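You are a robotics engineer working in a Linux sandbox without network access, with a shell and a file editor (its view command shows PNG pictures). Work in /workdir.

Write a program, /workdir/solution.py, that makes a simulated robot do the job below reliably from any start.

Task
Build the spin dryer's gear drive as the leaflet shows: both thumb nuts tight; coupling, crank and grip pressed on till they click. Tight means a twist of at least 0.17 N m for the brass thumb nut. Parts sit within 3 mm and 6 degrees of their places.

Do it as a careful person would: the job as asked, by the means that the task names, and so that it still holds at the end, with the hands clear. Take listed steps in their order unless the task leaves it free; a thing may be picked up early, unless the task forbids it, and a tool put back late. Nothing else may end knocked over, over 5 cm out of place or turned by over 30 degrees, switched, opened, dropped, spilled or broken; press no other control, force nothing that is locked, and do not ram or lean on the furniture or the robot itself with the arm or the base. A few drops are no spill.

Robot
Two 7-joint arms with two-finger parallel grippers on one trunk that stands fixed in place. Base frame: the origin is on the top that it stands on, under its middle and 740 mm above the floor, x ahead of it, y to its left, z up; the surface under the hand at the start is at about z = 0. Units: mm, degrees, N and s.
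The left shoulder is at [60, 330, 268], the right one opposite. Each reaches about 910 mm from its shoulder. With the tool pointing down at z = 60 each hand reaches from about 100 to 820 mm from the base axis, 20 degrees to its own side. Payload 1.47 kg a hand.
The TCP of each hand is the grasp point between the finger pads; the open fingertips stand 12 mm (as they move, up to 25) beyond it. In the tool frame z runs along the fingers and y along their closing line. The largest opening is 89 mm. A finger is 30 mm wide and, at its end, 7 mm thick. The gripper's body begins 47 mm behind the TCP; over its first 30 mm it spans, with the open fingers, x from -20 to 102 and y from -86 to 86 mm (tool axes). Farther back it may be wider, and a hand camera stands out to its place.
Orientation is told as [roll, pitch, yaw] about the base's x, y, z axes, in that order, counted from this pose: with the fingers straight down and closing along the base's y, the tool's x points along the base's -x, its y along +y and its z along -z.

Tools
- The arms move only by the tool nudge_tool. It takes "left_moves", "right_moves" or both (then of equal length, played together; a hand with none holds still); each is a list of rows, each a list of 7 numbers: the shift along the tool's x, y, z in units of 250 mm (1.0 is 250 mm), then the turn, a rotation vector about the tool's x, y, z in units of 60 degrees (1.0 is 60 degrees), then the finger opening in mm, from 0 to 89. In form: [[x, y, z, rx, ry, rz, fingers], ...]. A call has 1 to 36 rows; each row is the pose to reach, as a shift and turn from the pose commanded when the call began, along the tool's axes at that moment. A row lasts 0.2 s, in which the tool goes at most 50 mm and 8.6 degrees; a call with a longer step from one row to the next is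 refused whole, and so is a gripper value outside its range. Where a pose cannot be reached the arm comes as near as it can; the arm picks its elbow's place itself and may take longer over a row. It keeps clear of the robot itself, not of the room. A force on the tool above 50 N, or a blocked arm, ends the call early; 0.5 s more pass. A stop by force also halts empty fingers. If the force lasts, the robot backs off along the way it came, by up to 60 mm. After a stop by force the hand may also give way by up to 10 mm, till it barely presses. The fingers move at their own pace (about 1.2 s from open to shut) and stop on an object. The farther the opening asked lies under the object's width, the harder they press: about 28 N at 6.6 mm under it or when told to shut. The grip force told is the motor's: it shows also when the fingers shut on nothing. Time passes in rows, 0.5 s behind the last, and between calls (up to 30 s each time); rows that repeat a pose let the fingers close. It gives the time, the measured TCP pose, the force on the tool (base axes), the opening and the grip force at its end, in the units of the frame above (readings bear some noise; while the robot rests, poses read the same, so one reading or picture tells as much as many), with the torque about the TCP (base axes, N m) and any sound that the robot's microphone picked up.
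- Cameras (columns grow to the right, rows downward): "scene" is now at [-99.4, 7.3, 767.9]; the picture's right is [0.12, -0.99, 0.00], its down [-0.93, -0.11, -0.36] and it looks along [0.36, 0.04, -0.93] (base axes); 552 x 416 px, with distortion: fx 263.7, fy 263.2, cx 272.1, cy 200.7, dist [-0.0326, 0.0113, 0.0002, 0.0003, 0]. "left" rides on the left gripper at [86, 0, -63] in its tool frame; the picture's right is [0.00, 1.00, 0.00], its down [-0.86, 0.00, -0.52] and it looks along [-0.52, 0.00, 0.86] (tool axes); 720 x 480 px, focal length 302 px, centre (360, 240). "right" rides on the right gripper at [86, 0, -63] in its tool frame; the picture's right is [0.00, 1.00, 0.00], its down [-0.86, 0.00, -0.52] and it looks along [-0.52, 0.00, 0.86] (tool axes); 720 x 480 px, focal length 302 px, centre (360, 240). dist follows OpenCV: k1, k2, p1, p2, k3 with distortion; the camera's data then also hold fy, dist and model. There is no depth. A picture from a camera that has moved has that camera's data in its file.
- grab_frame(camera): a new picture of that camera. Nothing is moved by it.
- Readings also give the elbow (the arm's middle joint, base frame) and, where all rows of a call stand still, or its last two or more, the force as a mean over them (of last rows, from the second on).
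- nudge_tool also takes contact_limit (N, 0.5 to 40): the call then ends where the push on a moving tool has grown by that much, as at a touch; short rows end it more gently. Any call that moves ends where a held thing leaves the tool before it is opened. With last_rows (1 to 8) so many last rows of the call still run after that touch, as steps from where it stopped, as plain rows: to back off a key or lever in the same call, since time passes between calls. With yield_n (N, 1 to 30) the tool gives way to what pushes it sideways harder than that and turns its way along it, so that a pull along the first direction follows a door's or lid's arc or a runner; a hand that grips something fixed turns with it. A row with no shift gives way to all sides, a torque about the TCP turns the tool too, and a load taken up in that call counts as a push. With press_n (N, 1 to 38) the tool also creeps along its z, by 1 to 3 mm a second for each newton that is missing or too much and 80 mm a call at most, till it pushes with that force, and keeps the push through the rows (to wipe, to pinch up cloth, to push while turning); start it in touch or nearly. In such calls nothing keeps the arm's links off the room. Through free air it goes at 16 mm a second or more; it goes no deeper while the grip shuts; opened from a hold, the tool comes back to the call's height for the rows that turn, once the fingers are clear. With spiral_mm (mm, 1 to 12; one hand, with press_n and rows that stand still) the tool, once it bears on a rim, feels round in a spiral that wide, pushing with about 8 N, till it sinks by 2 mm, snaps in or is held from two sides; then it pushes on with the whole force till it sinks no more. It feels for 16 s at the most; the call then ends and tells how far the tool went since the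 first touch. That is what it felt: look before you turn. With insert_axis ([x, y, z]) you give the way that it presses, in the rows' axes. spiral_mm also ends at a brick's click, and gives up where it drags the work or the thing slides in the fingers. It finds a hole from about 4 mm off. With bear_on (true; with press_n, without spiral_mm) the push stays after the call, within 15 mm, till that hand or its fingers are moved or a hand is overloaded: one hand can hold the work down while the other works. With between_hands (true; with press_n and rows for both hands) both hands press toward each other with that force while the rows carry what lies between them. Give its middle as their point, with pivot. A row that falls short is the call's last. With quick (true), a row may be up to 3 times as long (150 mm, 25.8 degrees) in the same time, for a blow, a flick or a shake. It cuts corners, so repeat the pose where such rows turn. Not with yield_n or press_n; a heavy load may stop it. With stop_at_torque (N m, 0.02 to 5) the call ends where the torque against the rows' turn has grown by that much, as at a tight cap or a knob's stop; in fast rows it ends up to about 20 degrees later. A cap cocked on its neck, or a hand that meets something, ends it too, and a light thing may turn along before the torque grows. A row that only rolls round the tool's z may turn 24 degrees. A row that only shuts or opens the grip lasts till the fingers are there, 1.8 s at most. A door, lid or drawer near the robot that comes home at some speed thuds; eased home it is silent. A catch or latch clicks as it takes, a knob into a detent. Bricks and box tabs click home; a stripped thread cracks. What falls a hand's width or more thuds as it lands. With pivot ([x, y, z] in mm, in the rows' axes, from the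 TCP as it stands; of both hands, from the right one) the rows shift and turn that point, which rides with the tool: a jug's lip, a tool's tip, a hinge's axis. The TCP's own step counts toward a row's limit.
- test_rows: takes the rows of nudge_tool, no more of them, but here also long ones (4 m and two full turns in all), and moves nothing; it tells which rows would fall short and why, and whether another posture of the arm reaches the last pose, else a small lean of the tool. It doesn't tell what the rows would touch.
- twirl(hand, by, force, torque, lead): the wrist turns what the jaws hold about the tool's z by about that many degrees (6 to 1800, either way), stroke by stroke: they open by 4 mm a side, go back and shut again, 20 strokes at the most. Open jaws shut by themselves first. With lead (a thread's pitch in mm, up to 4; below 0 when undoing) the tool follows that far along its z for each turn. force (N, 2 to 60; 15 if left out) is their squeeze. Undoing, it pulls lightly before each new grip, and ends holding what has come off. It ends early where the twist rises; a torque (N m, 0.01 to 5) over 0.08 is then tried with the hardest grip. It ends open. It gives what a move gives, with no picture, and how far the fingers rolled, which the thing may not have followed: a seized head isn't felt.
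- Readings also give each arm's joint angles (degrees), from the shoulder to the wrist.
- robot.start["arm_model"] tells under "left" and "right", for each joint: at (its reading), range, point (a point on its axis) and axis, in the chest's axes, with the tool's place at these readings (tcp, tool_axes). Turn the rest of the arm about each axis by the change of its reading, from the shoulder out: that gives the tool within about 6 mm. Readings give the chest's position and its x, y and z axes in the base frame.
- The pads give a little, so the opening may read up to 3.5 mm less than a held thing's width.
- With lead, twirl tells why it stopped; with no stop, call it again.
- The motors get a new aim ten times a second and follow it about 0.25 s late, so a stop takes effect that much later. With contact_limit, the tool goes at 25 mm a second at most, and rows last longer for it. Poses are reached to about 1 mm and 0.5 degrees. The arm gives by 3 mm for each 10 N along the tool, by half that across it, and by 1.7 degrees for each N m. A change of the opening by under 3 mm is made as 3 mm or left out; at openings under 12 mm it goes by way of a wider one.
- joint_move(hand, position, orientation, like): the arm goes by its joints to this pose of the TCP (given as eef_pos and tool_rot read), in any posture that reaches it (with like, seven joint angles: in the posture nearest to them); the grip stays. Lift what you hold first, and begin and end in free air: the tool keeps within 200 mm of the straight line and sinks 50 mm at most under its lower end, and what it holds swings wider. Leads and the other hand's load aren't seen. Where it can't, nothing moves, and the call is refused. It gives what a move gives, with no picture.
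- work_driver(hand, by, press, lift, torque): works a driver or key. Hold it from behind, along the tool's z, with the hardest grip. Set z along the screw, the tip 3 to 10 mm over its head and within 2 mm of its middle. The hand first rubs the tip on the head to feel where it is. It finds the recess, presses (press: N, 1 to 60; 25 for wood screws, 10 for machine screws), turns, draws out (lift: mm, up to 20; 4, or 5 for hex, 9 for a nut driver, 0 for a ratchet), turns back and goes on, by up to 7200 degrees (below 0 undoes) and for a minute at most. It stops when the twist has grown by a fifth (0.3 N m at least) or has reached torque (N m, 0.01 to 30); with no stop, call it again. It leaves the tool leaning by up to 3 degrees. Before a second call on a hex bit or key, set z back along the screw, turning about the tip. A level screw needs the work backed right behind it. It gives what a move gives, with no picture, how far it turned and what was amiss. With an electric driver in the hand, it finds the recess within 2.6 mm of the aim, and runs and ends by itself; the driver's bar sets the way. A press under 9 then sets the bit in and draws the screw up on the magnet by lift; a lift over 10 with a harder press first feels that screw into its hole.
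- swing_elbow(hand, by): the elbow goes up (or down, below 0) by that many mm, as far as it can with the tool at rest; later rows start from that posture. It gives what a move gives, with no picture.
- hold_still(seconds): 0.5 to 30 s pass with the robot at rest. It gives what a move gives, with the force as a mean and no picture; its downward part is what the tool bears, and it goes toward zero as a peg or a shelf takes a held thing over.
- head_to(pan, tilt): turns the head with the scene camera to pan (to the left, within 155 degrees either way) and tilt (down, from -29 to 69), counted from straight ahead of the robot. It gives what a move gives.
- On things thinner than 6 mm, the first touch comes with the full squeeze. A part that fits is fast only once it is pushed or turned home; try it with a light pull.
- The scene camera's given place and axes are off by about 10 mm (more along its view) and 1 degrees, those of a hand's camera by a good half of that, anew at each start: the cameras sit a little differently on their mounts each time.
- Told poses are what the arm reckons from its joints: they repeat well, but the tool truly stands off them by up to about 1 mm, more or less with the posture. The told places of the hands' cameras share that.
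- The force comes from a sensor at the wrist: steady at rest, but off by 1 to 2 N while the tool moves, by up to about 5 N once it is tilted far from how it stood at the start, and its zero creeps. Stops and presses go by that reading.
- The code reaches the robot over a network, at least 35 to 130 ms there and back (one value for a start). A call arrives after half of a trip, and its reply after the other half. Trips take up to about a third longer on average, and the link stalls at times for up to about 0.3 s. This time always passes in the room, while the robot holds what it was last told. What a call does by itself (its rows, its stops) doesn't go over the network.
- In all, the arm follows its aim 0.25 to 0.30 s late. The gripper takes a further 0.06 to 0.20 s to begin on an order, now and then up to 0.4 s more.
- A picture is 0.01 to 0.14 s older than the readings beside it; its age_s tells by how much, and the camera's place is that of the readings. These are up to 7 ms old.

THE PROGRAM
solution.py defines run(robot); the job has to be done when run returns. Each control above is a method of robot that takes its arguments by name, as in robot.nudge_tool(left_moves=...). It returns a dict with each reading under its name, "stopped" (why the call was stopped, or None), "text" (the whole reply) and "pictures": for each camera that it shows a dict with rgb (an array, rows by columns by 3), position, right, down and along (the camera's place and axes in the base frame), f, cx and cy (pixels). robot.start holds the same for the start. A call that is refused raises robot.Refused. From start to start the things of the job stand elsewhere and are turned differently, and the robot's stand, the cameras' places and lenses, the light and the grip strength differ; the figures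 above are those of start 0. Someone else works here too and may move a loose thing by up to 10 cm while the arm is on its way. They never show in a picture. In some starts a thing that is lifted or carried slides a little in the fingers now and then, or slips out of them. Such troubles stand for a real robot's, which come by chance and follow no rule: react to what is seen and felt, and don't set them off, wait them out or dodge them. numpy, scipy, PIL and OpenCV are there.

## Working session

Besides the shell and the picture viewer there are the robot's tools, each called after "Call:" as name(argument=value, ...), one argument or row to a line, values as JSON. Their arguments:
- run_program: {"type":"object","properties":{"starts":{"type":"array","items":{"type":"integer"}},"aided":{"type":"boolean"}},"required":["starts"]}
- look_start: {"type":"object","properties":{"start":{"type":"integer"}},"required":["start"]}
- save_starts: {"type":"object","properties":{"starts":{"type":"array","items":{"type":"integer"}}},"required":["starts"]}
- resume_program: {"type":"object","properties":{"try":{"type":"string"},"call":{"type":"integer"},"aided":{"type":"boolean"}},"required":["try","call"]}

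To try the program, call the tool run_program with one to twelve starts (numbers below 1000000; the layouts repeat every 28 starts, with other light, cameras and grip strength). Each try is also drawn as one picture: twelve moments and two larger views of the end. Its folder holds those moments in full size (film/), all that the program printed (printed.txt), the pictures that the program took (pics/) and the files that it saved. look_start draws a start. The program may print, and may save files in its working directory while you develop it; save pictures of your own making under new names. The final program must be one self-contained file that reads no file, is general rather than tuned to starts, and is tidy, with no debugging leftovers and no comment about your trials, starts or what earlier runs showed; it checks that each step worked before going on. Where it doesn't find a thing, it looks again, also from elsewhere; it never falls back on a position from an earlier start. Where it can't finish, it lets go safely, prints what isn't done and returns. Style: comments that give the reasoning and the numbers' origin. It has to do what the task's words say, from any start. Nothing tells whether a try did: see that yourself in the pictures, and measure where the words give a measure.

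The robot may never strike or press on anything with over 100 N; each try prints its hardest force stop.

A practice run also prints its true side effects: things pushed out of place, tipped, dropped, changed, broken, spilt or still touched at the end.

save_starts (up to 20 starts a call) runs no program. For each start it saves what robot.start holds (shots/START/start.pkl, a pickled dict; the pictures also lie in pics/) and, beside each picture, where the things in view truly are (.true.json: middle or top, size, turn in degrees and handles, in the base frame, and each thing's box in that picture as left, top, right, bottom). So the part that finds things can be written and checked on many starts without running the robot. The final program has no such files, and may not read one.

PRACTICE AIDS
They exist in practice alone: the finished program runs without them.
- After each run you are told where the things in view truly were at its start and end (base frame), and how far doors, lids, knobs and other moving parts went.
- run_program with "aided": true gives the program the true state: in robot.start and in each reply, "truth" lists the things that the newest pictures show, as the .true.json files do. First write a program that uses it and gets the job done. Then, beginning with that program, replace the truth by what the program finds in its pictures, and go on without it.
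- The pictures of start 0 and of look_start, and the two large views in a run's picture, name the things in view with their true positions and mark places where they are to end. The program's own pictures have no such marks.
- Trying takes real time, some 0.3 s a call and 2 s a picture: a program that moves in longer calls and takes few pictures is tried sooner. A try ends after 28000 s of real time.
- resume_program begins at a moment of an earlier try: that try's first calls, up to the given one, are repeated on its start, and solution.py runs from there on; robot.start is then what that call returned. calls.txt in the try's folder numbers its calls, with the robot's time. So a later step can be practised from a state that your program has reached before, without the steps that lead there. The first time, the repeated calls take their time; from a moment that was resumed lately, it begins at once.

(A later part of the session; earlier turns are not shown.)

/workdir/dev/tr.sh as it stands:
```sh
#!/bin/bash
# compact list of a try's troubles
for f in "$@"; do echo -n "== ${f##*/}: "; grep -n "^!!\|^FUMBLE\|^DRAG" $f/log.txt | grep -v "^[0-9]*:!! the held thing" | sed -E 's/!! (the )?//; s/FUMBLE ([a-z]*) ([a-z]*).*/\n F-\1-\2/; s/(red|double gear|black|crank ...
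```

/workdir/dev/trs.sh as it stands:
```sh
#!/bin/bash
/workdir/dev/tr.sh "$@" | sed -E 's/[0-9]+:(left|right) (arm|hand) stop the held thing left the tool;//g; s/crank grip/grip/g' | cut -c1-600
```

Call:
run_program(
  starts=[42,43,44,45,46,47,48,49,50,51,52,53],
  aided=true,
)

```text
start 42: the program ran to its end; ended at 1221 s after 614 calls; force stops 0; side effects: none; picture: runs/048_start42/film.png
truly, at the start (base frame, mm): red pinion middle [367.0, -220.0, 28.0], turned -158.0 degrees; white double gear middle [232.0, -25.0, 16.0], turned 18.0 degrees; black spacer middle [332.0, -389.0, 7.0], turned 160.0 degrees; yellow crank gear middle [367.0, -65.0, 31.0], turned -78.0 degrees; silver bridge plate middle [397.0, -538.0, 18.0], turned -100.0 degrees; brass thumb nut middle [155.0, -505.0, 7.0], turned 53.0 degrees; brass thumb nut middle [419.0, -275.0, 7.0], turned 7.0 degrees; green coupling middle [173.0, -254.0, 8.0], turned -79.0 degrees; grey crank middle [243.0, -496.0, 11.0], turned 31.0 degrees; black crank grip middle [184.0, -598.0, 11.0], turned -99.0 degrees; gear drive leaflet middle [589.0, -147.0, 133.0], turned -89.0 degrees; yellow spares bin middle [345.0, -829.0, 35.0], turned -95.0 degrees
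truly, at the end (base frame, mm): red pinion middle [282.0, -300.0, 40.0], turned 67.0 degrees; white double gear middle [282.0, -267.0, 28.0], turned 123.0 degrees; yellow crank gear middle [281.0, -229.0, 54.0], turned -30.0 degrees; silver bridge plate middle [282.0, -260.0, 48.0], turned -90.0 degrees; brass thumb nut middle [281.0, -172.0, 59.0], turned -49.0 degrees; brass thumb nut middle [282.0, -348.0, 58.0], turned -74.0 degrees; green coupling middle [282.0, -300.0, 67.0], turned -164.0 degrees; grey crank middle [281.0, -198.0, 92.0], turned -90.0 degrees; black crank grip middle [281.0, -165.0, 103.0], turned 106.0 degrees; bridge rest middle [396.0, -541.0, 7.0], turned -100.0 degrees; gear drive leaflet middle [589.0, -147.0, 133.0], turned -89.0 degrees
done: 10 troubles 0 cpu 133

start 43: the program ran to its end; ended at 1389 s after 702 calls; force stops 0; side effects: none; picture: runs/048_start43/film.png
truly, at the start (base frame, mm): red pinion middle [60.0, -65.0, 28.0], turned 105.0 degrees; white double gear middle [155.0, -41.0, 16.0], turned -80.0 degrees; black spacer middle [185.0, 128.0, 7.0], turned 46.0 degrees; yellow crank gear middle [237.0, 48.0, 31.0], turned -58.0 degrees; silver bridge plate middle [308.0, -445.0, 18.0], turned -94.0 degrees; brass thumb nut middle [333.0, -267.0, 7.0], turned 125.0 degrees; brass thumb nut middle [222.0, -345.0, 7.0], turned -7.0 degrees; green coupling middle [151.0, -133.0, 8.0], turned 123.0 degrees; grey crank middle [37.0, -147.0, 11.0], turned -117.0 degrees; black crank grip middle [335.0, -165.0, 11.0], turned -149.0 degrees; bridge rest middle [308.0, -448.0, 7.0], turned -94.0 degrees; gear drive leaflet middle [513.0, -247.0, 133.0], turned -99.0 degrees; yellow spares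 bin middle [480.0, -733.0, 35.0], turned -93.0 degrees; yellow spares bin middle [259.0, -736.0, 35.0], turned -99.0 degrees
truly, at the end (base frame, mm): red pinion middle [240.0, -203.0, 40.0], turned 150.0 degrees; white double gear middle [242.0, -169.0, 28.0], turned 19.0 degrees; yellow crank gear middle [245.0, -132.0, 54.0], turned -154.0 degrees; silver bridge plate middle [243.0, -162.0, 48.0], turned -95.0 degrees; brass thumb nut middle [249.0, -75.0, 58.0], turned -74.0 degrees; brass thumb nut middle [236.0, -251.0, 58.0], turned -5.0 degrees; green coupling middle [240.0, -203.0, 67.0], turned 136.0 degrees; grey crank middle [247.0, -100.0, 92.0], turned -94.0 degrees; black crank grip middle [249.0, -68.0, 103.0], turned -165.0 degrees; gear drive leaflet middle [513.0, -247.0, 133.0], turned -99.0 degrees; yellow spares bin middle [553.0, 365.0, 35.0], turned -96.0 degrees; bridge rest middle [308.0, -448.0, 7.0], turned -94.0 degrees
done: 10 troubles 2 cpu 158

start 44: the program ran to its end; ended at 1506 s after 751 calls; force stops 0; side effects: none; picture: runs/048_start44/film.png
truly, at the start (base frame, mm): red pinion middle [73.0, 73.0, 28.0], turned -133.0 degrees; white double gear middle [194.0, 154.0, 16.0], turned -171.0 degrees; black spacer middle [87.0, 209.0, 7.0], turned 27.0 degrees; yellow crank gear middle [312.0, 4.0, 31.0], turned -32.0 degrees; silver bridge plate middle [446.0, -253.0, 18.0], turned -28.0 degrees; brass thumb nut middle [297.0, -369.0, 7.0], turned 28.0 degrees; brass thumb nut middle [361.0, -311.0, 7.0], turned 163.0 degrees; green coupling middle [384.0, -71.0, 8.0], turned -142.0 degrees; grey crank middle [219.0, -221.0, 11.0], turned -129.0 degrees; black crank grip middle [224.0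, -322.0, 11.0], turned 45.0 degrees; gear drive leaflet middle [497.0, 56.0, 133.0], turned -46.0 degrees; bridge rest middle [449.0, -254.0, 7.0], turned -28.0 degrees; yellow spares bin middle [631.0, -448.0, 35.0], turned -55.0 degrees
truly, at the end (base frame, mm): red pinion middle [241.0, -84.0, 40.0], turned -12.0 degrees; white double gear middle [220.0, -59.0, 28.0], turned -66.0 degrees; yellow crank gear middle [196.0, -30.0, 54.0], turned -113.0 degrees; silver bridge plate middle [216.0, -54.0, 48.0], turned -50.0 degrees; brass thumb nut middle [273.0, -121.0, 58.0], turned 123.0 degrees; brass thumb nut middle [159.0, 13.0, 58.0], turned -32.0 degrees; green coupling middle [241.0, -84.0, 67.0], turned 17.0 degrees; grey crank middle [176.0, -6.0, 92.0], turned -50.0 degrees; black crank grip middle [155.0, 19.0, 103.0], turned 149.0 degrees; gear drive leaflet middle [497.0, 56.0, 133.0], turned -46.0 degrees; bridge rest middle [448.0, -255.0, 7.0], turned -26.0 degrees
done: 10 troubles 7 cpu 218

start 45: the program ran to its end; ended at 1100 s after 569 calls; force stops 0; side effects: none; picture: runs/048_start45/film.png
truly, at the start (base frame, mm): red pinion middle [357.0, -116.0, 28.0], turned 17.0 degrees; white double gear middle [177.0, -151.0, 16.0], turned -145.0 degrees; black spacer middle [212.0, -335.0, 7.0], turned -13.0 degrees; yellow crank gear middle [273.0, -136.0, 31.0], turned 157.0 degrees; silver bridge plate middle [330.0, -507.0, 18.0], turned -64.0 degrees; brass thumb nut middle [390.0, -350.0, 7.0], turned 32.0 degrees; brass thumb nut middle [202.0, -567.0, 7.0], turned -66.0 degrees; green coupling middle [165.0, -335.0, 8.0], turned -128.0 degrees; grey crank middle [295.0, -689.0, 11.0], turned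 -88.0 degrees; black crank grip middle [107.0, -524.0, 11.0], turned -3.0 degrees; yellow spares bin middle [317.0, -881.0, 35.0], turned -99.0 degrees; gear drive leaflet middle [542.0, -366.0, 133.0], turned -93.0 degrees; yellow spares bin middle [385.0, 246.0, 35.0], turned -91.0 degrees; bridge rest middle [331.0, -509.0, 7.0], turned -64.0 degrees
truly, at the end (base frame, mm): red pinion middle [293.0, -349.0, 40.0], turned -85.0 degrees; white double gear middle [296.0, -315.0, 28.0], turned -88.0 degrees; black spacer middle [298.0, -279.0, 17.0], turned -44.0 degrees; yellow crank gear middle [298.0, -278.0, 54.0], turned -155.0 degrees; silver bridge plate middle [296.0, -309.0, 48.0], turned -94.0 degrees; brass thumb nut middle [290.0, -397.0, 58.0], turned 46.0 degrees; brass thumb nut middle [302.0, -221.0, 58.0], turned 107.0 degrees; green coupling middle [293.0, -349.0, 67.0], turned -159.0 degrees; grey crank middle [301.0, -247.0, 93.0], turned -95.0 degrees; black crank grip middle [304.0, -215.0, 104.0], turned -7.0 degrees; gear drive leaflet middle [542.0, -366.0, 133.0], turned -93.0 degrees; bridge rest middle [331.0, -509.0, 7.0], turned -64.0 degrees; yellow spares bin middle [604.0, 221.0, 35.0], turned -96.0 degrees
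done: 10 troubles 0 cpu 124

start 46: the program ran to its end; ended at 1112 s after 578 calls; force stops 0; side effects: none; picture: runs/048_start46/film.png
truly, at the start (base frame, mm): red pinion middle [444.0, -92.0, 28.0], turned -112.0 degrees; white double gear middle [411.0, -215.0, 16.0], turned 129.0 degrees; black spacer middle [393.0, -125.0, 7.0], turned 154.0 degrees; yellow crank gear middle [243.0, -25.0, 31.0], turned -114.0 degrees; silver bridge plate middle [333.0, -438.0, 18.0], turned -115.0 degrees; brass thumb nut middle [119.0, -155.0, 7.0], turned -99.0 degrees; brass thumb nut middle [325.0, -164.0, 7.0], turned -52.0 degrees; grey crank middle [142.0, -234.0, 11.0], turned 90.0 degrees; black crank grip middle [194.0, -348.0, 11.0], turned -176.0 degrees; gear drive leaflet middle [576.0, -244.0, 133.0], turned -97.0 degrees; bridge rest middle [332.0, -440.0, 7.0], turned -115.0 degrees
truly, at the end (base frame, mm): red pinion middle [249.0, -246.0, 40.0], turned -9.0 degrees; white double gear middle [254.0, -213.0, 28.0], turned -154.0 degrees; yellow crank gear middle [260.0, -176.0, 54.0], turned -103.0 degrees; silver bridge plate middle [255.0, -206.0, 48.0], turned -100.0 degrees; brass thumb nut middle [270.0, -120.0, 59.0], turned 10.0 degrees; brass thumb nut middle [240.0, -293.0, 58.0], turned 105.0 degrees; green coupling middle [249.0, -246.0, 67.0], turned 13.0 degrees; grey crank middle [267.0, -145.0, 92.0], turned -103.0 degrees; black crank grip middle [274.0, -113.0, 103.0], turned -135.0 degrees; yellow spares bin middle [614.0, 290.0, 35.0], turned -102.0 degrees; yellow spares bin middle [399.0, 337.0, 35.0], turned -97.0 degrees; gear drive leaflet middle [576.0, -244.0, 133.0], turned -97.0 degrees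; bridge rest middle [332.0, -440.0, 7.0], turned -115.0 degrees
done: 10 troubles 2 cpu 143

start 47: the program ran to its end; ended at 1427 s after 737 calls; force stops 0; side effects: none; picture: runs/048_start47/film.png
truly, at the start (base frame, mm): red pinion middle [236.0, -111.0, 28.0], turned 142.0 degrees; white double gear middle [40.0, 128.0, 16.0], turned -156.0 degrees; black spacer middle [108.0, -135.0, 7.0], turned 125.0 degrees; yellow crank gear middle [89.0, 36.0, 31.0], turned 30.0 degrees; silver bridge plate middle [355.0, -153.0, 18.0], turned -40.0 degrees; brass thumb nut middle [497.0, -208.0, 7.0], turned -45.0 degrees; brass thumb nut middle [345.0, 98.0, 7.0], turned 78.0 degrees; green coupling middle [270.0, -216.0, 8.0], turned 53.0 degrees; grey crank middle [74.0, -215.0, 11.0], turned 114.0 degrees; black crank grip middle [439.0, -73.0, 11.0], turned 122.0 degrees; yellow spares bin middle [563.0, -429.0, 35.0], turned -63.0 degrees; gear drive leaflet middle [483.0, 182.0, 133.0], turned -65.0 degrees; bridge rest middle [357.0, -155.0, 7.0], turned -40.0 degrees
truly, at the end (base frame, mm): white double gear middle [216.0, 19.0, 28.0], turned -26.0 degrees; yellow crank gear middle [197.0, 50.0, 54.0], turned -179.0 degrees; silver bridge plate middle [213.0, 24.0, 48.0], turned -58.0 degrees; brass thumb nut middle [167.0, 99.0, 58.0], turned -63.0 degrees; brass thumb nut middle [259.0, -51.0, 58.0], turned -87.0 degrees; green coupling middle [234.0, -10.0, 67.0], turned -88.0 degrees; grey crank middle [181.0, 76.0, 93.0], turned -60.0 degrees; black crank grip middle [165.0, 104.0, 105.0], turned -112.0 degrees; gear drive leaflet middle [483.0, 182.0, 133.0], turned -65.0 degrees; bridge rest middle [357.0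, -155.0, 7.0], turned -40.0 degrees
done: 10 troubles 4 cpu 184

start 48: the program ran to its end; ended at 1159 s after 604 calls; force stops 0; side effects: none; picture: runs/048_start48/film.png
truly, at the start (base frame, mm): red pinion middle [381.0, 110.0, 28.0], turned 69.0 degrees; white double gear middle [175.0, 162.0, 16.0], turned 33.0 degrees; black spacer middle [165.0, 84.0, 7.0], turned -3.0 degrees; yellow crank gear middle [114.0, 1.0, 31.0], turned -158.0 degrees; silver bridge plate middle [221.0, -305.0, 18.0], turned -96.0 degrees; brass thumb nut middle [58.0, -239.0, 7.0], turned 124.0 degrees; brass thumb nut middle [67.0, 126.0, 7.0], turned -170.0 degrees; green coupling middle [346.0, 39.0, 8.0], turned 81.0 degrees; grey crank middle [145.0, -203.0, 11.0], turned -3.0 degrees; black crank grip middle [-58.0, -84.0, 11.0], turned -31.0 degrees; gear drive leaflet middle [514.0, -47.0, 133.0], turned -94.0 degrees; bridge rest middle [220.0, -307.0, 7.0], turned -96.0 degrees
truly, at the end (base frame, mm): white double gear middle [218.0, -33.0, 28.0], turned -51.0 degrees; yellow crank gear middle [224.0, 5.0, 54.0], turned -156.0 degrees; silver bridge plate middle [219.0, -25.0, 48.0], turned -99.0 degrees; brass thumb nut middle [233.0, 61.0, 58.0], turned 70.0 degrees; brass thumb nut middle [206.0, -113.0, 58.0], turned 139.0 degrees; green coupling middle [213.0, -65.0, 67.0], turned 33.0 degrees; grey crank middle [230.0, 36.0, 92.0], turned -100.0 degrees; black crank grip middle [235.0, 68.0, 103.0], turned -46.0 degrees; gear drive leaflet middle [514.0, -47.0, 133.0], turned -94.0 degrees; bridge rest middle [220.0, -308.0, 7.0], turned -96.0 degrees; yellow spares bin middle [353.0, 520.0, 35.0], turned -96.0 degrees
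done: 10 troubles 0 cpu 137

start 49: the program ran to its end; ended at 1061 s after 525 calls; force stops 0; side effects: none; picture: runs/048_start49/film.png
truly, at the start (base frame, mm): red pinion middle [76.0, -76.0, 28.0], turned 165.0 degrees; white double gear middle [416.0, -217.0, 16.0], turned 76.0 degrees; black spacer middle [472.0, -305.0, 7.0], turned 42.0 degrees; yellow crank gear middle [203.0, -372.0, 31.0], turned 132.0 degrees; silver bridge plate middle [378.0, -537.0, 18.0], turned -103.0 degrees; brass thumb nut middle [317.0, -155.0, 7.0], turned 146.0 degrees; brass thumb nut middle [283.0, -699.0, 7.0], turned -5.0 degrees; green coupling middle [212.0, -624.0, 8.0], turned -86.0 degrees; grey crank middle [271.0, -521.0, 11.0], turned 85.0 degrees; black crank grip middle [509.0, -538.0, 11.0], turned -72.0 degrees; gear drive leaflet middle [621.0, -244.0, 133.0], turned -87.0 degrees; yellow spares bin middle [560.0, 259.0, 35.0], turned -89.0 degrees; yellow spares bin middle [340.0, 257.0, 35.0], turned -84.0 degrees
truly, at the end (base frame, mm): white double gear middle [321.0, -311.0, 28.0], turned 42.0 degrees; black spacer middle [319.0, -275.0, 17.0], turned -105.0 degrees; yellow crank gear middle [319.0, -274.0, 54.0], turned -92.0 degrees; silver bridge plate middle [321.0, -305.0, 48.0], turned -87.0 degrees; brass thumb nut middle [326.0, -392.0, 58.0], turned 51.0 degrees; brass thumb nut middle [316.0, -217.0, 58.0], turned -66.0 degrees; green coupling middle [323.0, -345.0, 67.0], turned -26.0 degrees; grey crank middle [318.0, -243.0, 93.0], turned -87.0 degrees; black crank grip middle [316.0, -211.0, 104.0], turned 170.0 degrees; gear drive leaflet middle [621.0, -244.0, 133.0], turned -87.0 degrees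; bridge rest middle [377.0, -540.0, 7.0], turned -103.0 degrees; yellow spares bin middle [560.0, 259.0, 35.0], turned -89.0 degrees
done: 10 troubles 0 cpu 143

start 50: the program ran to its end; ended at 1179 s after 607 calls; force stops 0; side effects: none; picture: runs/048_start50/film.png
truly, at the start (base frame, mm): red pinion middle [111.0, -60.0, 28.0], turned 79.0 degrees; white double gear middle [-44.0, 177.0, 16.0], turned -83.0 degrees; black spacer middle [264.0, -152.0, 7.0], turned -60.0 degrees; yellow crank gear middle [124.0, 128.0, 31.0], turned 33.0 degrees; silver bridge plate middle [394.0, -169.0, 18.0], turned -76.0 degrees; brass thumb nut middle [297.0, 98.0, 7.0], turned -108.0 degrees; brass thumb nut middle [321.0, -360.0, 7.0], turned 63.0 degrees; green coupling middle [227.0, -229.0, 8.0], turned -9.0 degrees; grey crank middle [178.0, -164.0, 11.0], turned 7.0 degrees; black crank grip middle [350.0, -1.0, 11.0], turned -121.0 degrees; yellow spares bin middle [642.0, -421.0, 35.0], turned -56.0 degrees; yellow spares bin middle [800.0, -267.0, 35.0], turned -50.0 degrees; gear drive leaflet middle [544.0, 90.0, 133.0], turned -38.0 degrees; bridge rest middle [395.0, -171.0, 7.0], turned -76.0 degrees
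truly, at the end (base frame, mm): white double gear middle [242.0, -19.0, 28.0], turned -47.0 degrees; yellow crank gear middle [218.0, 9.0, 54.0], turned -112.0 degrees; silver bridge plate middle [238.0, -14.0, 48.0], turned -51.0 degrees; brass thumb nut middle [182.0, 54.0, 59.0], turned 60.0 degrees; brass thumb nut middle [293.0, -83.0, 58.0], turned 1.0 degrees; green coupling middle [262.0, -46.0, 67.0], turned 95.0 degrees; grey crank middle [199.0, 34.0, 93.0], turned -52.0 degrees; black crank grip middle [179.0, 59.0, 104.0], turned -177.0 degrees; gear drive leaflet middle [544.0, 90.0, 133.0], turned -38.0 degrees; bridge rest middle [395.0, -171.0, 7.0], turned -75.0 degrees
done: 10 troubles 2 cpu 171

start 51: the program ran to its end; ended at 1325 s after 633 calls; force stops 0; side effects: none; picture: runs/048_start51/film.png
truly, at the start (base frame, mm): red pinion middle [141.0, 178.0, 28.0], turned 46.0 degrees; white double gear middle [327.0, 356.0, 16.0], turned 157.0 degrees; black spacer middle [369.0, 127.0, 7.0], turned 14.0 degrees; yellow crank gear middle [528.0, 215.0, 31.0], turned 169.0 degrees; silver bridge plate middle [262.0, -210.0, 18.0], turned -76.0 degrees; brass thumb nut middle [360.0, 64.0, 7.0], turned -121.0 degrees; brass thumb nut middle [211.0, -50.0, 7.0], turned 74.0 degrees; green coupling middle [149.0, 101.0, 8.0], turned 53.0 degrees; grey crank middle [103.0, 27.0, 11.0], turned -76.0 degrees; black crank grip middle [183.0, -141.0, 11.0], turned -113.0 degrees; gear drive leaflet middle [538.0, -73.0, 133.0], turned -98.0 degrees; bridge rest middle [262.0, -213.0, 7.0], turned -76.0 degrees
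truly, at the end (base frame, mm): white double gear middle [267.0, 79.0, 28.0], turned -162.0 degrees; yellow crank gear middle [275.0, 116.0, 54.0], turned 138.0 degrees; silver bridge plate middle [269.0, 86.0, 48.0], turned -104.0 degrees; brass thumb nut middle [289.0, 171.0, 58.0], turned -103.0 degrees; brass thumb nut middle [248.0, 0.0, 58.0], turned 169.0 degrees; green coupling middle [259.0, 47.0, 68.0], turned -142.0 degrees; grey crank middle [282.0, 147.0, 92.0], turned -102.0 degrees; black crank grip middle [289.0, 179.0, 103.0], turned 13.0 degrees; yellow spares bin middle [447.0, 619.0, 35.0], turned -100.0 degrees; gear drive leaflet middle [538.0, -73.0, 133.0], turned -98.0 degrees; bridge rest middle [262.0, -213.0, 7.0], turned -75.0 degrees
done: 10 troubles 2 cpu 154

start 52: the program ran to its end; ended at 1285 s after 633 calls; force stops 0; side effects: none; picture: runs/048_start52/film.png
truly, at the start (base frame, mm): red pinion middle [118.0, 183.0, 28.0], turned -18.0 degrees; white double gear middle [113.0, 71.0, 16.0], turned -71.0 degrees; black spacer middle [335.0, -170.0, 7.0], turned -74.0 degrees; yellow crank gear middle [271.0, 129.0, 31.0], turned 68.0 degrees; silver bridge plate middle [255.0, -354.0, 18.0], turned -129.0 degrees; brass thumb nut middle [349.0, 69.0, 7.0], turned -113.0 degrees; brass thumb nut middle [368.0, -60.0, 7.0], turned 41.0 degrees; green coupling middle [320.0, -125.0, 8.0], turned 176.0 degrees; grey crank middle [48.0, -197.0, 11.0], turned -95.0 degrees; black crank grip middle [123.0, 0.0, 11.0], turned -176.0 degrees; gear drive leaflet middle [519.0, -137.0, 133.0], turned -104.0 degrees; yellow spares bin middle [393.0, -653.0, 35.0], turned -100.0 degrees; yellow spares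 bin middle [173.0, -631.0, 35.0], turned -106.0 degrees; bridge rest middle [253.0, -356.0, 7.0], turned -129.0 degrees
truly, at the end (base frame, mm): red pinion middle [213.0, -99.0, 40.0], turned -52.0 degrees; white double gear middle [220.0, -67.0, 28.0], turned 58.0 degrees; yellow crank gear middle [227.0, -30.0, 54.0], turned -43.0 degrees; silver bridge plate middle [221.0, -61.0, 48.0], turned -101.0 degrees; brass thumb nut middle [205.0, -146.0, 58.0], turned -105.0 degrees; brass thumb nut middle [237.0, 26.0, 58.0], turned -95.0 degrees; green coupling middle [213.0, -99.0, 67.0], turned 36.0 degrees; grey crank middle [233.0, -1.0, 93.0], turned -103.0 degrees; black crank grip middle [241.0, 31.0, 104.0], turned -151.0 degrees; gear drive leaflet middle [519.0, -137.0, 133.0], turned -104.0 degrees; bridge rest middle [252.0, -356.0, 7.0], turned -130.0 degrees
done: 10 troubles 1 cpu 157

start 53: the program ran to its end; ended at 1287 s after 657 calls; force stops 0; side effects: none; picture: runs/048_start53/film.png
truly, at the start (base frame, mm): red pinion middle [136.0, 165.0, 28.0], turned 12.0 degrees; white double gear middle [221.0, 316.0, 16.0], turned -175.0 degrees; black spacer middle [147.0, 17.0, 7.0], turned 30.0 degrees; yellow crank gear middle [394.0, 305.0, 31.0], turned -154.0 degrees; silver bridge plate middle [290.0, -165.0, 18.0], turned -94.0 degrees; brass thumb nut middle [324.0, 57.0, 7.0], turned -170.0 degrees; brass thumb nut middle [211.0, 233.0, 7.0], turned 39.0 degrees; green coupling middle [381.0, -236.0, 8.0], turned 57.0 degrees; grey crank middle [195.0, -318.0, 11.0], turned 98.0 degrees; black crank grip middle [207.0, -103.0, 11.0], turned 116.0 degrees; bridge rest middle [290.0, -168.0, 7.0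], turned -94.0 degrees; gear drive leaflet middle [547.0, 146.0, 133.0], turned -93.0 degrees
truly, at the end (base frame, mm): red pinion middle [227.0, 35.0, 40.0], turned -89.0 degrees; white double gear middle [229.0, 68.0, 28.0], turned 144.0 degrees; yellow crank gear middle [231.0, 105.0, 54.0], turned 25.0 degrees; silver bridge plate middle [229.0, 74.0, 48.0], turned -93.0 degrees; brass thumb nut middle [235.0, 162.0, 58.0], turned 34.0 degrees; brass thumb nut middle [224.0, -13.0, 58.0], turned -124.0 degrees; green coupling middle [227.0, 35.0, 67.0], turned 34.0 degrees; grey crank middle [234.0, 136.0, 93.0], turned -95.0 degrees; black crank grip middle [237.0, 168.0, 104.0], turned -84.0 degrees; gear drive leaflet middle [547.0, 146.0, 133.0], turned -93.0 degrees; bridge rest middle [291.0, -168.0, 7.0], turned -94.0 degrees
done: 10 troubles 5 cpu 162
```

```bash
cd /workdir && dev/trs.sh runs/048_* 2>&1 | cut -c1-220 | head -80
```

```text
== 048_start42: 
== 048_start43: 366:nut gone;626:crank slipped;
== 048_start44: 324:bridge slipped;385:nut slipped;418:nut slipped;468:nut gone;598:nut slipped;
== 048_start45: 
== 048_start46: 95:white gone;618:grip otherwise;
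== 048_start47: 150:spacer slipped;679:crank slipped;
== 048_start48: 
== 048_start49: 
== 048_start50: 535:crank slipped;
== 048_start51: 42:fingers missed the crank;65:crank gone;
== 048_start52: 597:crank slipped;
== 048_start53: 38:pinion slipped;99:white gone;210:spacer slipped;470:nut slipped;
```

```bash
cd /workdir && grep -v "^#" runs/048_start51/log.txt | sed -n 2,26p | cut -c1-200; echo; grep -v "^#" runs/048_start46/log.txt | grep -B8 -A6 "otherwise" | cut -c1-200
```

```text
  found base[267.  86.] pinion[139. 179.] white[325. 357.] spacer[367. 129.] yellow[526. 215.] bridge[ 261. -210.] nut[358.  67.] nut[210. -50.] coupling[150. 102.] crank[130.   4.]t90 grip[ 190. -123
TAKE crank right [ 46.7 -20.2   5.4] lean 90 rate 6.5 cpu 32
  seen crank [127.8   4.9  12. ] y104.3 t90.0 d [-2.2  1.3] m0.79 TRUTH d[-0.6  1.2 -0.5] y-76.0 t90 z[-4.0, 26.0]
  seen crank [127.8   5.3  12. ] y104.3 t90.0 d [0.  0.3] m0.64 TRUTH d[-0.5  0.6 -0.5] y-76.0 t90 z[-4.0, 26.0]
!! the fingers missed the grey crank
CIRCLE [128.   5.  12.]
  FREE crank 0.39 [127.8   5.4  12. ] y103.1 t90.0 on base [ 112.  -118.5   12. ] y-153.8 t90.0 TRUTH d[-1.   1.3 -0.5] y-77.0 t90 z[-4.0, 26.0] 5s
TAKE crank right [ 41.4 -19.9   5.3] lean 90 rate 1.3 cpu 46
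  seen crank [128.7   5.1  12. ] y103.0 t90.0 d [ 0.9 -0.3] m0.70 TRUTH d[-0.   1.  -0.5] y-77.0 t90 z[-4.0, 26.0]
  seen crank None d [0. 0.] m0.08 TRUTH d[-30.   61.   -0.5] y-76.0 t90 z[-4.0, 26.0]
!! the grey crank is not where it was
CIRCLE [129.   5.  12.]
  FREE crank 0.41 [159.5 -54.9  12. ] y103.6 t90.0 on base [163.5 -73.9  12. ] y-153.2 t90.0 TRUTH d[ 0.4  0.8 -0.5] y-76.0 t90 z[-4.0, 26.0] 4s
TAKE crank left [ 21.  -18.8   5.4] lean 90 rate 13.8 cpu 58
  seen crank [159.8 -55.   12. ] y103.7 t90.0 d [ 0.3 -0.1] m0.72 TRUTH d[ 0.8  0.6 -0.5] y-76.0 t90 z[-4.0, 26.0]
  seen crank [159.4 -54.6  12. ] y103.7 t90.0 d [-0.4  0.4] m0.60 TRUTH d[ 0.3  1.  -0.5] y-76.0 t90 z[-4.0, 26.0]
  held [27.1 -5.   9.6] m0.77 TRUTH d[ -2.8  14.  -78.5] y-76.0 t90 z[74.0, 104.0]
SETDOWN crank left
  load [28.  -5.1 12.2] [-0. -0.  0.] m0.77 TRUTH d[-0.5  1.6 -0.8] y0.0 t90 z[14.0, 43.0]
TAKE pinion right [ 0.   0.  39.5] lean 0 rate 23.4 cpu 63
  seen pinion [139.6 178.9   0. ] y16.2 t0.0 d [ 0.5 -0.1] m0.73 TRUTH d[-1.4  0.9  0. ] y46.0 t0 z[0.0, 56.0]
  seen pinion [140.1 179.2   0. ] y16.2 t0.0 d [0.4 0.2] m0.57 TRUTH d[-0.9  1.2  0. ] y46.0 t0 z[0.0, 56.0]
  held [ 0.7  0.1 39.9] m0.51 TRUTH d[ -0.2  -0.  -80. ] y46.0 t0 z[80.0, 136.0]
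MOUNT pinion spin 225 rate 19.7
  load [ 0.7  0.1 39.9] [-0.  0.  0.] m0.48 TRUTH d[-0.2  0.3  0.6] y152.0 t0 z[48.0, 104.0]

  held [ 0.3  0.  28.4] m0.59 TRUTH d[ -0.7   0.4 -80.3] y-179.0 t0 z[80.0, 118.0]
MOUNT crank spin 182 rate 16.2
  load [ 0.3 -0.  28.4] [-0.  0. -0.] m0.62 TRUTH d[ 1.1 -1.8 -0.8] y-98.0 t0 z[96.0, 135.0]
  base [ 256.4 -206.7    0. ] y-99.7 t0.0 m0.35 pinion:6(0.56) white:-1(0.01) yellow:4(0.50)
  insert to z 102.4
  gap 1.2 side [-0.2  0.3]
TAKE grip right [-15.1  18.   19. ] lean 90 rate 8.7 cpu 126
  seen grip [ 213.4 -347.9   10.9] y-84.5 t90.0 d [35.5  1.1] m0.69 TRUTH d[ 0.6 -1.7 -0.1] y-176.0 t90 z[0.0, 22.0]
!! the black crank grip lies otherwise than it seemed
TAKE grip left [ 0.  21.8 21.8] lean 97 rate 6.3 cpu 128
  seen grip [ 212.3 -346.5   10.9] y-85.6 t90.0 d [-1.2  1.4] m0.78 TRUTH d[-0.6  0.1 -0.1] y-176.0 t90 z[0.0, 22.0]
  seen grip [ 211.8 -346.5   10.9] y-85.5 t90.0 d [-0.4 -0. ] m0.67 TRUTH d[-1.1  0.  -0.1] y-176.0 t90 z[0.0, 22.0]
  held [23.8  0.2 19.2] m0.56 TRUTH d[ -4.9   0.1 -78.1] y-70.0 t90 z[78.0, 100.0]
SETDOWN grip left
  load [23.8  0.2 19.2] [-0. -0. -0.] m0.62 TRUTH d[-0.8  1.   0.5] y-10.0 t90 z[20.0, 42.0]
```

```bash
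cd /workdir && cat dev/build.sh; sed -n 1,40p src/a_geometry.py; sed -n 1,60p src/b_things.py
```

```text
#!/bin/bash
# usage: build.sh [dev files...]
cd /workdir; cat src/[a-y]_*.py "$@" > solution.py; python -c "import ast;ast.parse(open('/workdir/solution.py').read())"
"""Build the spin dryer's gear drive.

The hand cameras find the base and the ten parts by matching measured models to edges and colours.
In the leaflet's order each part is then taken, stood up if it lies, and lowered onto its pin by
feel. The nuts are screwed down to a measured twist; coupling, crank and grip are pressed till
their click is heard. A part that has been moved or has fallen is looked for and taken anew.
"""

import itertools
import re

import cv2
import numpy as np
from scipy.ndimage import map_coordinates, uniform_filter
from scipy.sparse import csr_matrix
from scipy.sparse.csgraph import dijkstra
from scipy.spatial import ConvexHull, KDTree
from scipy.spatial.transform import Rotation

# ---------------------------------------------------------------------------------------------
# Poses: 4 x 4 matrices, in mm and degrees
# ---------------------------------------------------------------------------------------------

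inv = np.linalg.inv
norm = np.linalg.norm
RANDOM = np.random.default_rng(0)
TOOL_DOWN = np.diag([-1.0, 1, -1, 1])  # the tool's axes at roll = pitch = yaw = 0


def shift(x=0.0, y=0.0, z=0.0):
    T = np.eye(4)
    T[:3, 3] = x, y, z
    return T


def turn(x=0.0, y=0.0, z=0.0):
    """The turn about a rotation vector."""
    T = np.eye(4)
    T[:3, :3] = cv2.Rodrigues(np.radians(np.array([x, y, z], float)))[0]
    return T

# ---------------------------------------------------------------------------------------------
# The things. Sizes were measured in close pictures; a part's origin is the middle of its foot
# and its z is its axis as mounted.
# ---------------------------------------------------------------------------------------------

def teeth(n, z, phase=0.0):
    """The outline of a gear of module 1.5, with a tooth on x when phase is 0."""
    a = (np.arange(n)[:, None] + phase + [-0.3, -0.22, -0.08, 0.08, 0.22, 0.3]) * 2 * np.pi / n
    r = 0.75 * n + np.array([-1.9, 0, 1.5, 1.5, 0, -1.9])
    return np.c_[(r * np.cos(a)).ravel(), (r * np.sin(a)).ravel(), np.full(6 * n, float(z))]


def hexagon(r, z):
    return carry(turn(z=30), ring(r, z, n=6))


def oblong(x, y, z):
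    return np.array([[-x, -y, z], [x, -y, z], [x, y, z], [-x, y, z]], float)


PLATE_TOP, PILLAR_TOP, STUD_TOP, STUD_X = 10.0, 44.6, 63.0, 88.0
PIN_X = {"yellow": -29.95, "white": 6.55, "pinion": 39.9}
PIN_TOP = {"yellow": 40.0, "white": 44.4, "pinion": 35.9}
PINS = Body(solids=[lathe([(2.82, 10), (2.82, PIN_TOP[k] - 1), (1.8, PIN_TOP[k])], PIN_X[k], 0, 16) for k in PIN_X])
FITTINGS = Body(
    solids=[lathe([(3.63, 10), (3.63, 12.4), (2.2, 13.2)], x, y, 16)
            for x in (-70, 70) for y in (-29.1, 29.1)]
    + PINS.solids
    + [drum(7.9, PLATE_TOP, PILLAR_TOP, x) for x in (-STUD_X, STUD_X)]
    + [lathe([(2.9, PILLAR_TOP), (2.9, STUD_TOP - 1), (1.9, STUD_TOP)], x, 0, 16)
       for x in (-STUD_X, STUD_X)],
    cores=[box((-104.3, 104.3), (-39.26, 39.26), (0, PLATE_TOP))])
# The plate's bevelled rim shows as a double line: good for finding the base, not for measuring it.
BASE = Body(FITTINGS.solids, [oblong(104.3, 39.26, PLATE_TOP)], FITTINGS.lumps[-1:])

REST = Body(solids=[box((x - 5, x + 5), (-25, 25), (0, 14)) for x in (-60, 65)] + [box((-60, 65), (-4, 4), (0, 3))])  # the bridge's


class Kind:
    """What is known of one kind of part.

    tint: the ranges of its colour against the top (see tints).
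    tilts: the turns about its x in which it can come to rest, the usual one first.
    hold: its width between the pads, the lowest that the fingers may go on it, and its top there.
    spare_holds: more such, each with its x, that only serve to carry it.
    rights: the tilt from which it safely tips upright, well under that at which it would balance on its rim.
    pitch: the turn from one of its teeth to the next.
    mark: the piece of it that a later part has to mate with, and that piece's pitch.
    """

    def __init__(self, name, body, tint, tilts, hold=None, pitch=0, mark=None, round=True, spare_holds=(), rights=0):
        self.name, self.body, self.tint, self.hold, self.spare_holds = name, body, tint, hold, spare_holds
        self.pitch, self.mark, self.round, self.rights = pitch, mark, round, rights
        # Without teeth, dogs and flats, it looks the same however it is turned on its pin.
        self.plain = Body(solids=[lump for lump in body.solids if len(lump) > 32], cores=body.lumps)
        self.two_ended = 180 in tilts  # whether it is easily taken to be the other way up
        self.rests = [shift(z=-carry(turn(x=a), body.points)[:, 2].min()) @ turn(x=a) for a in tilts]
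```

```bash
cd /workdir && awk '/^TAKE crank/{c++} c==1' runs/048_start51/log.txt | cut -c1-230 | head -20; ls runs/048_start51/*.png | head -8; grep -n "Trouble\|Blocked" src/e_arm.py src/f_bench.py
```

```text
TAKE crank right [ 46.7 -20.2   5.4] lean 90 rate 6.5 cpu 32
#26 nudge r1[0 0 0 0 0 0 16.9] | t72 252.3 98.6 150.1 / 0.2 -0.1 137.4 F 0 -0.5 0.2 Tz 0.0 w 16.8 0.1   
#27 joint hand=left | t75 495.2 478.4 372.5 / 0.1 -0.2 -51.3 F -0.1 0.2 0.1 Tz 0.0 w 49.9 0.0 q -19 -3 0 97 0 86 110  
#28 joint hand=left | t77 274 662.9 401 / -0.1 0.1 -22.6 F 0.1 0 -0.1 Tz 0.01 w 49.9 0.0 q -56 -14 -1 103 0 91 100  
#29 joint hand=left | t80 25.8 658.4 419.9 / 0.1 0 6 F 0 0.3 -0.3 Tz 0.0 w 49.9 0.1 q -94 -26 -2 110 -1 96 91  
#30 joint hand=left | t81 14.3 758.2 419.5 / 0.1 0 6 F -0.2 0.2 -0.4 Tz 0.0 w 49.9 0.0 q -92 -7 -3 93 0 94 90  
#31 joint hand=right | t85 109.4 61.8 108.3 / 0 -20 -75.5 F -0.1 -0.1 0.1 Tz 0.02 w 16.8 0.1 q 82 10 4 124 -8 65 -14  
#32 grab_ camera=right 
  seen crank [127.8   4.9  12. ] y104.3 t90.0 d [-2.2  1.3] m0.79 TRUTH d[-0.6  1.2 -0.5] y-76.0 t90 z[-4.0, 26.0]
#33 nudge r18[15.6 -1.7 78 0.1 0 0.2 16.9] contact_limit=8 | t90 110.4 50.1 29.9 / 0 -20 -76 F -0.1 -0.6 0.5 Tz 0.04 w 16.8 0.0   
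#34 grab_ camera=right 
  seen crank [127.8   5.3  12. ] y104.3 t90.0 d [0.  0.3] m0.64 TRUTH d[-0.5  0.6 -0.5] y-76.0 t90 z[-4.0, 26.0]
#35 nudge r3[0 0.4 0.2 -0.1 0 -0.3 16.9] contact_limit=8 | t92 111.6 50.1 29.9 / 0 -20 -75.5 F -0.3 -0.4 0.6 Tz 0.04 w 16.8 0.1   
#36 nudge r1[0 0 0 0 0 0 0] | t93 111.6 50.1 29.9 / 0 -20 -75.5 F -0.4 -0.3 0.6 Tz 0.05 w 12.0 28.0   
!! the fingers missed the grey crank
#37 nudge r1[0 0 0 0 0 0 20] | t95 111.6 50.1 29.8 / 0 -20 -75.5 F -0.2 -0.3 0.5 Tz 0.04 w 19.9 0.1   
#38 nudge r8[-13.6 0 -77.3 0 0 0 20] | t97 107.9 62.8 107 / 0 -20 -75.5 F -0.1 -0.6 0.4 Tz 0.03 w 19.9 0.1   
CIRCLE [128.   5.  12.]
#39 joint hand=right | t98 127.8 55.1 170.4 / 0 0.1 -90.1 F 0.3 -0.2 0.5 Tz -0.01 w 19.9 0.1 q 80 -11 0 139 0 52 -10  
#40 nudge r1[0 0 0 0 0 0 50] | t100 127.6 55.2 170.4 / 0.1 -0.1 -90.1 F -0.2 -0.4 0.5 Tz 0.0 w 49.9 0.0   
runs/048_start51/032_crank_seen.png
runs/048_start51/034_crank_seen.png
runs/048_start51/046_crank_free.png
runs/048_start51/051_crank_seen.png
runs/048_start51/053_crank_seen.png
runs/048_start51/063_crank_free.png
runs/048_start51/072_crank_seen.png
runs/048_start51/074_crank_seen.png
src/e_arm.py:95:class Trouble(Exception):
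src/e_arm.py:99:class Blocked(Trouble):
src/e_arm.py:150:            raise Blocked(f"the {self.side} hand did not get there: {self.stopped or 'out of reach'}")
src/f_bench.py:219:                raise Blocked(f"the {side} arm finds no free way")
src/f_bench.py:247:            raise Blocked(f"the {idle.side} arm can't make room")
src/f_bench.py:269:                    raise Blocked(f"the {arm.side} arm did not get there: {arm.stopped or 'out of reach'}")
src/f_bench.py:278:        except Blocked:  # the other arm is cornered: it is enough if it clears the goal
```

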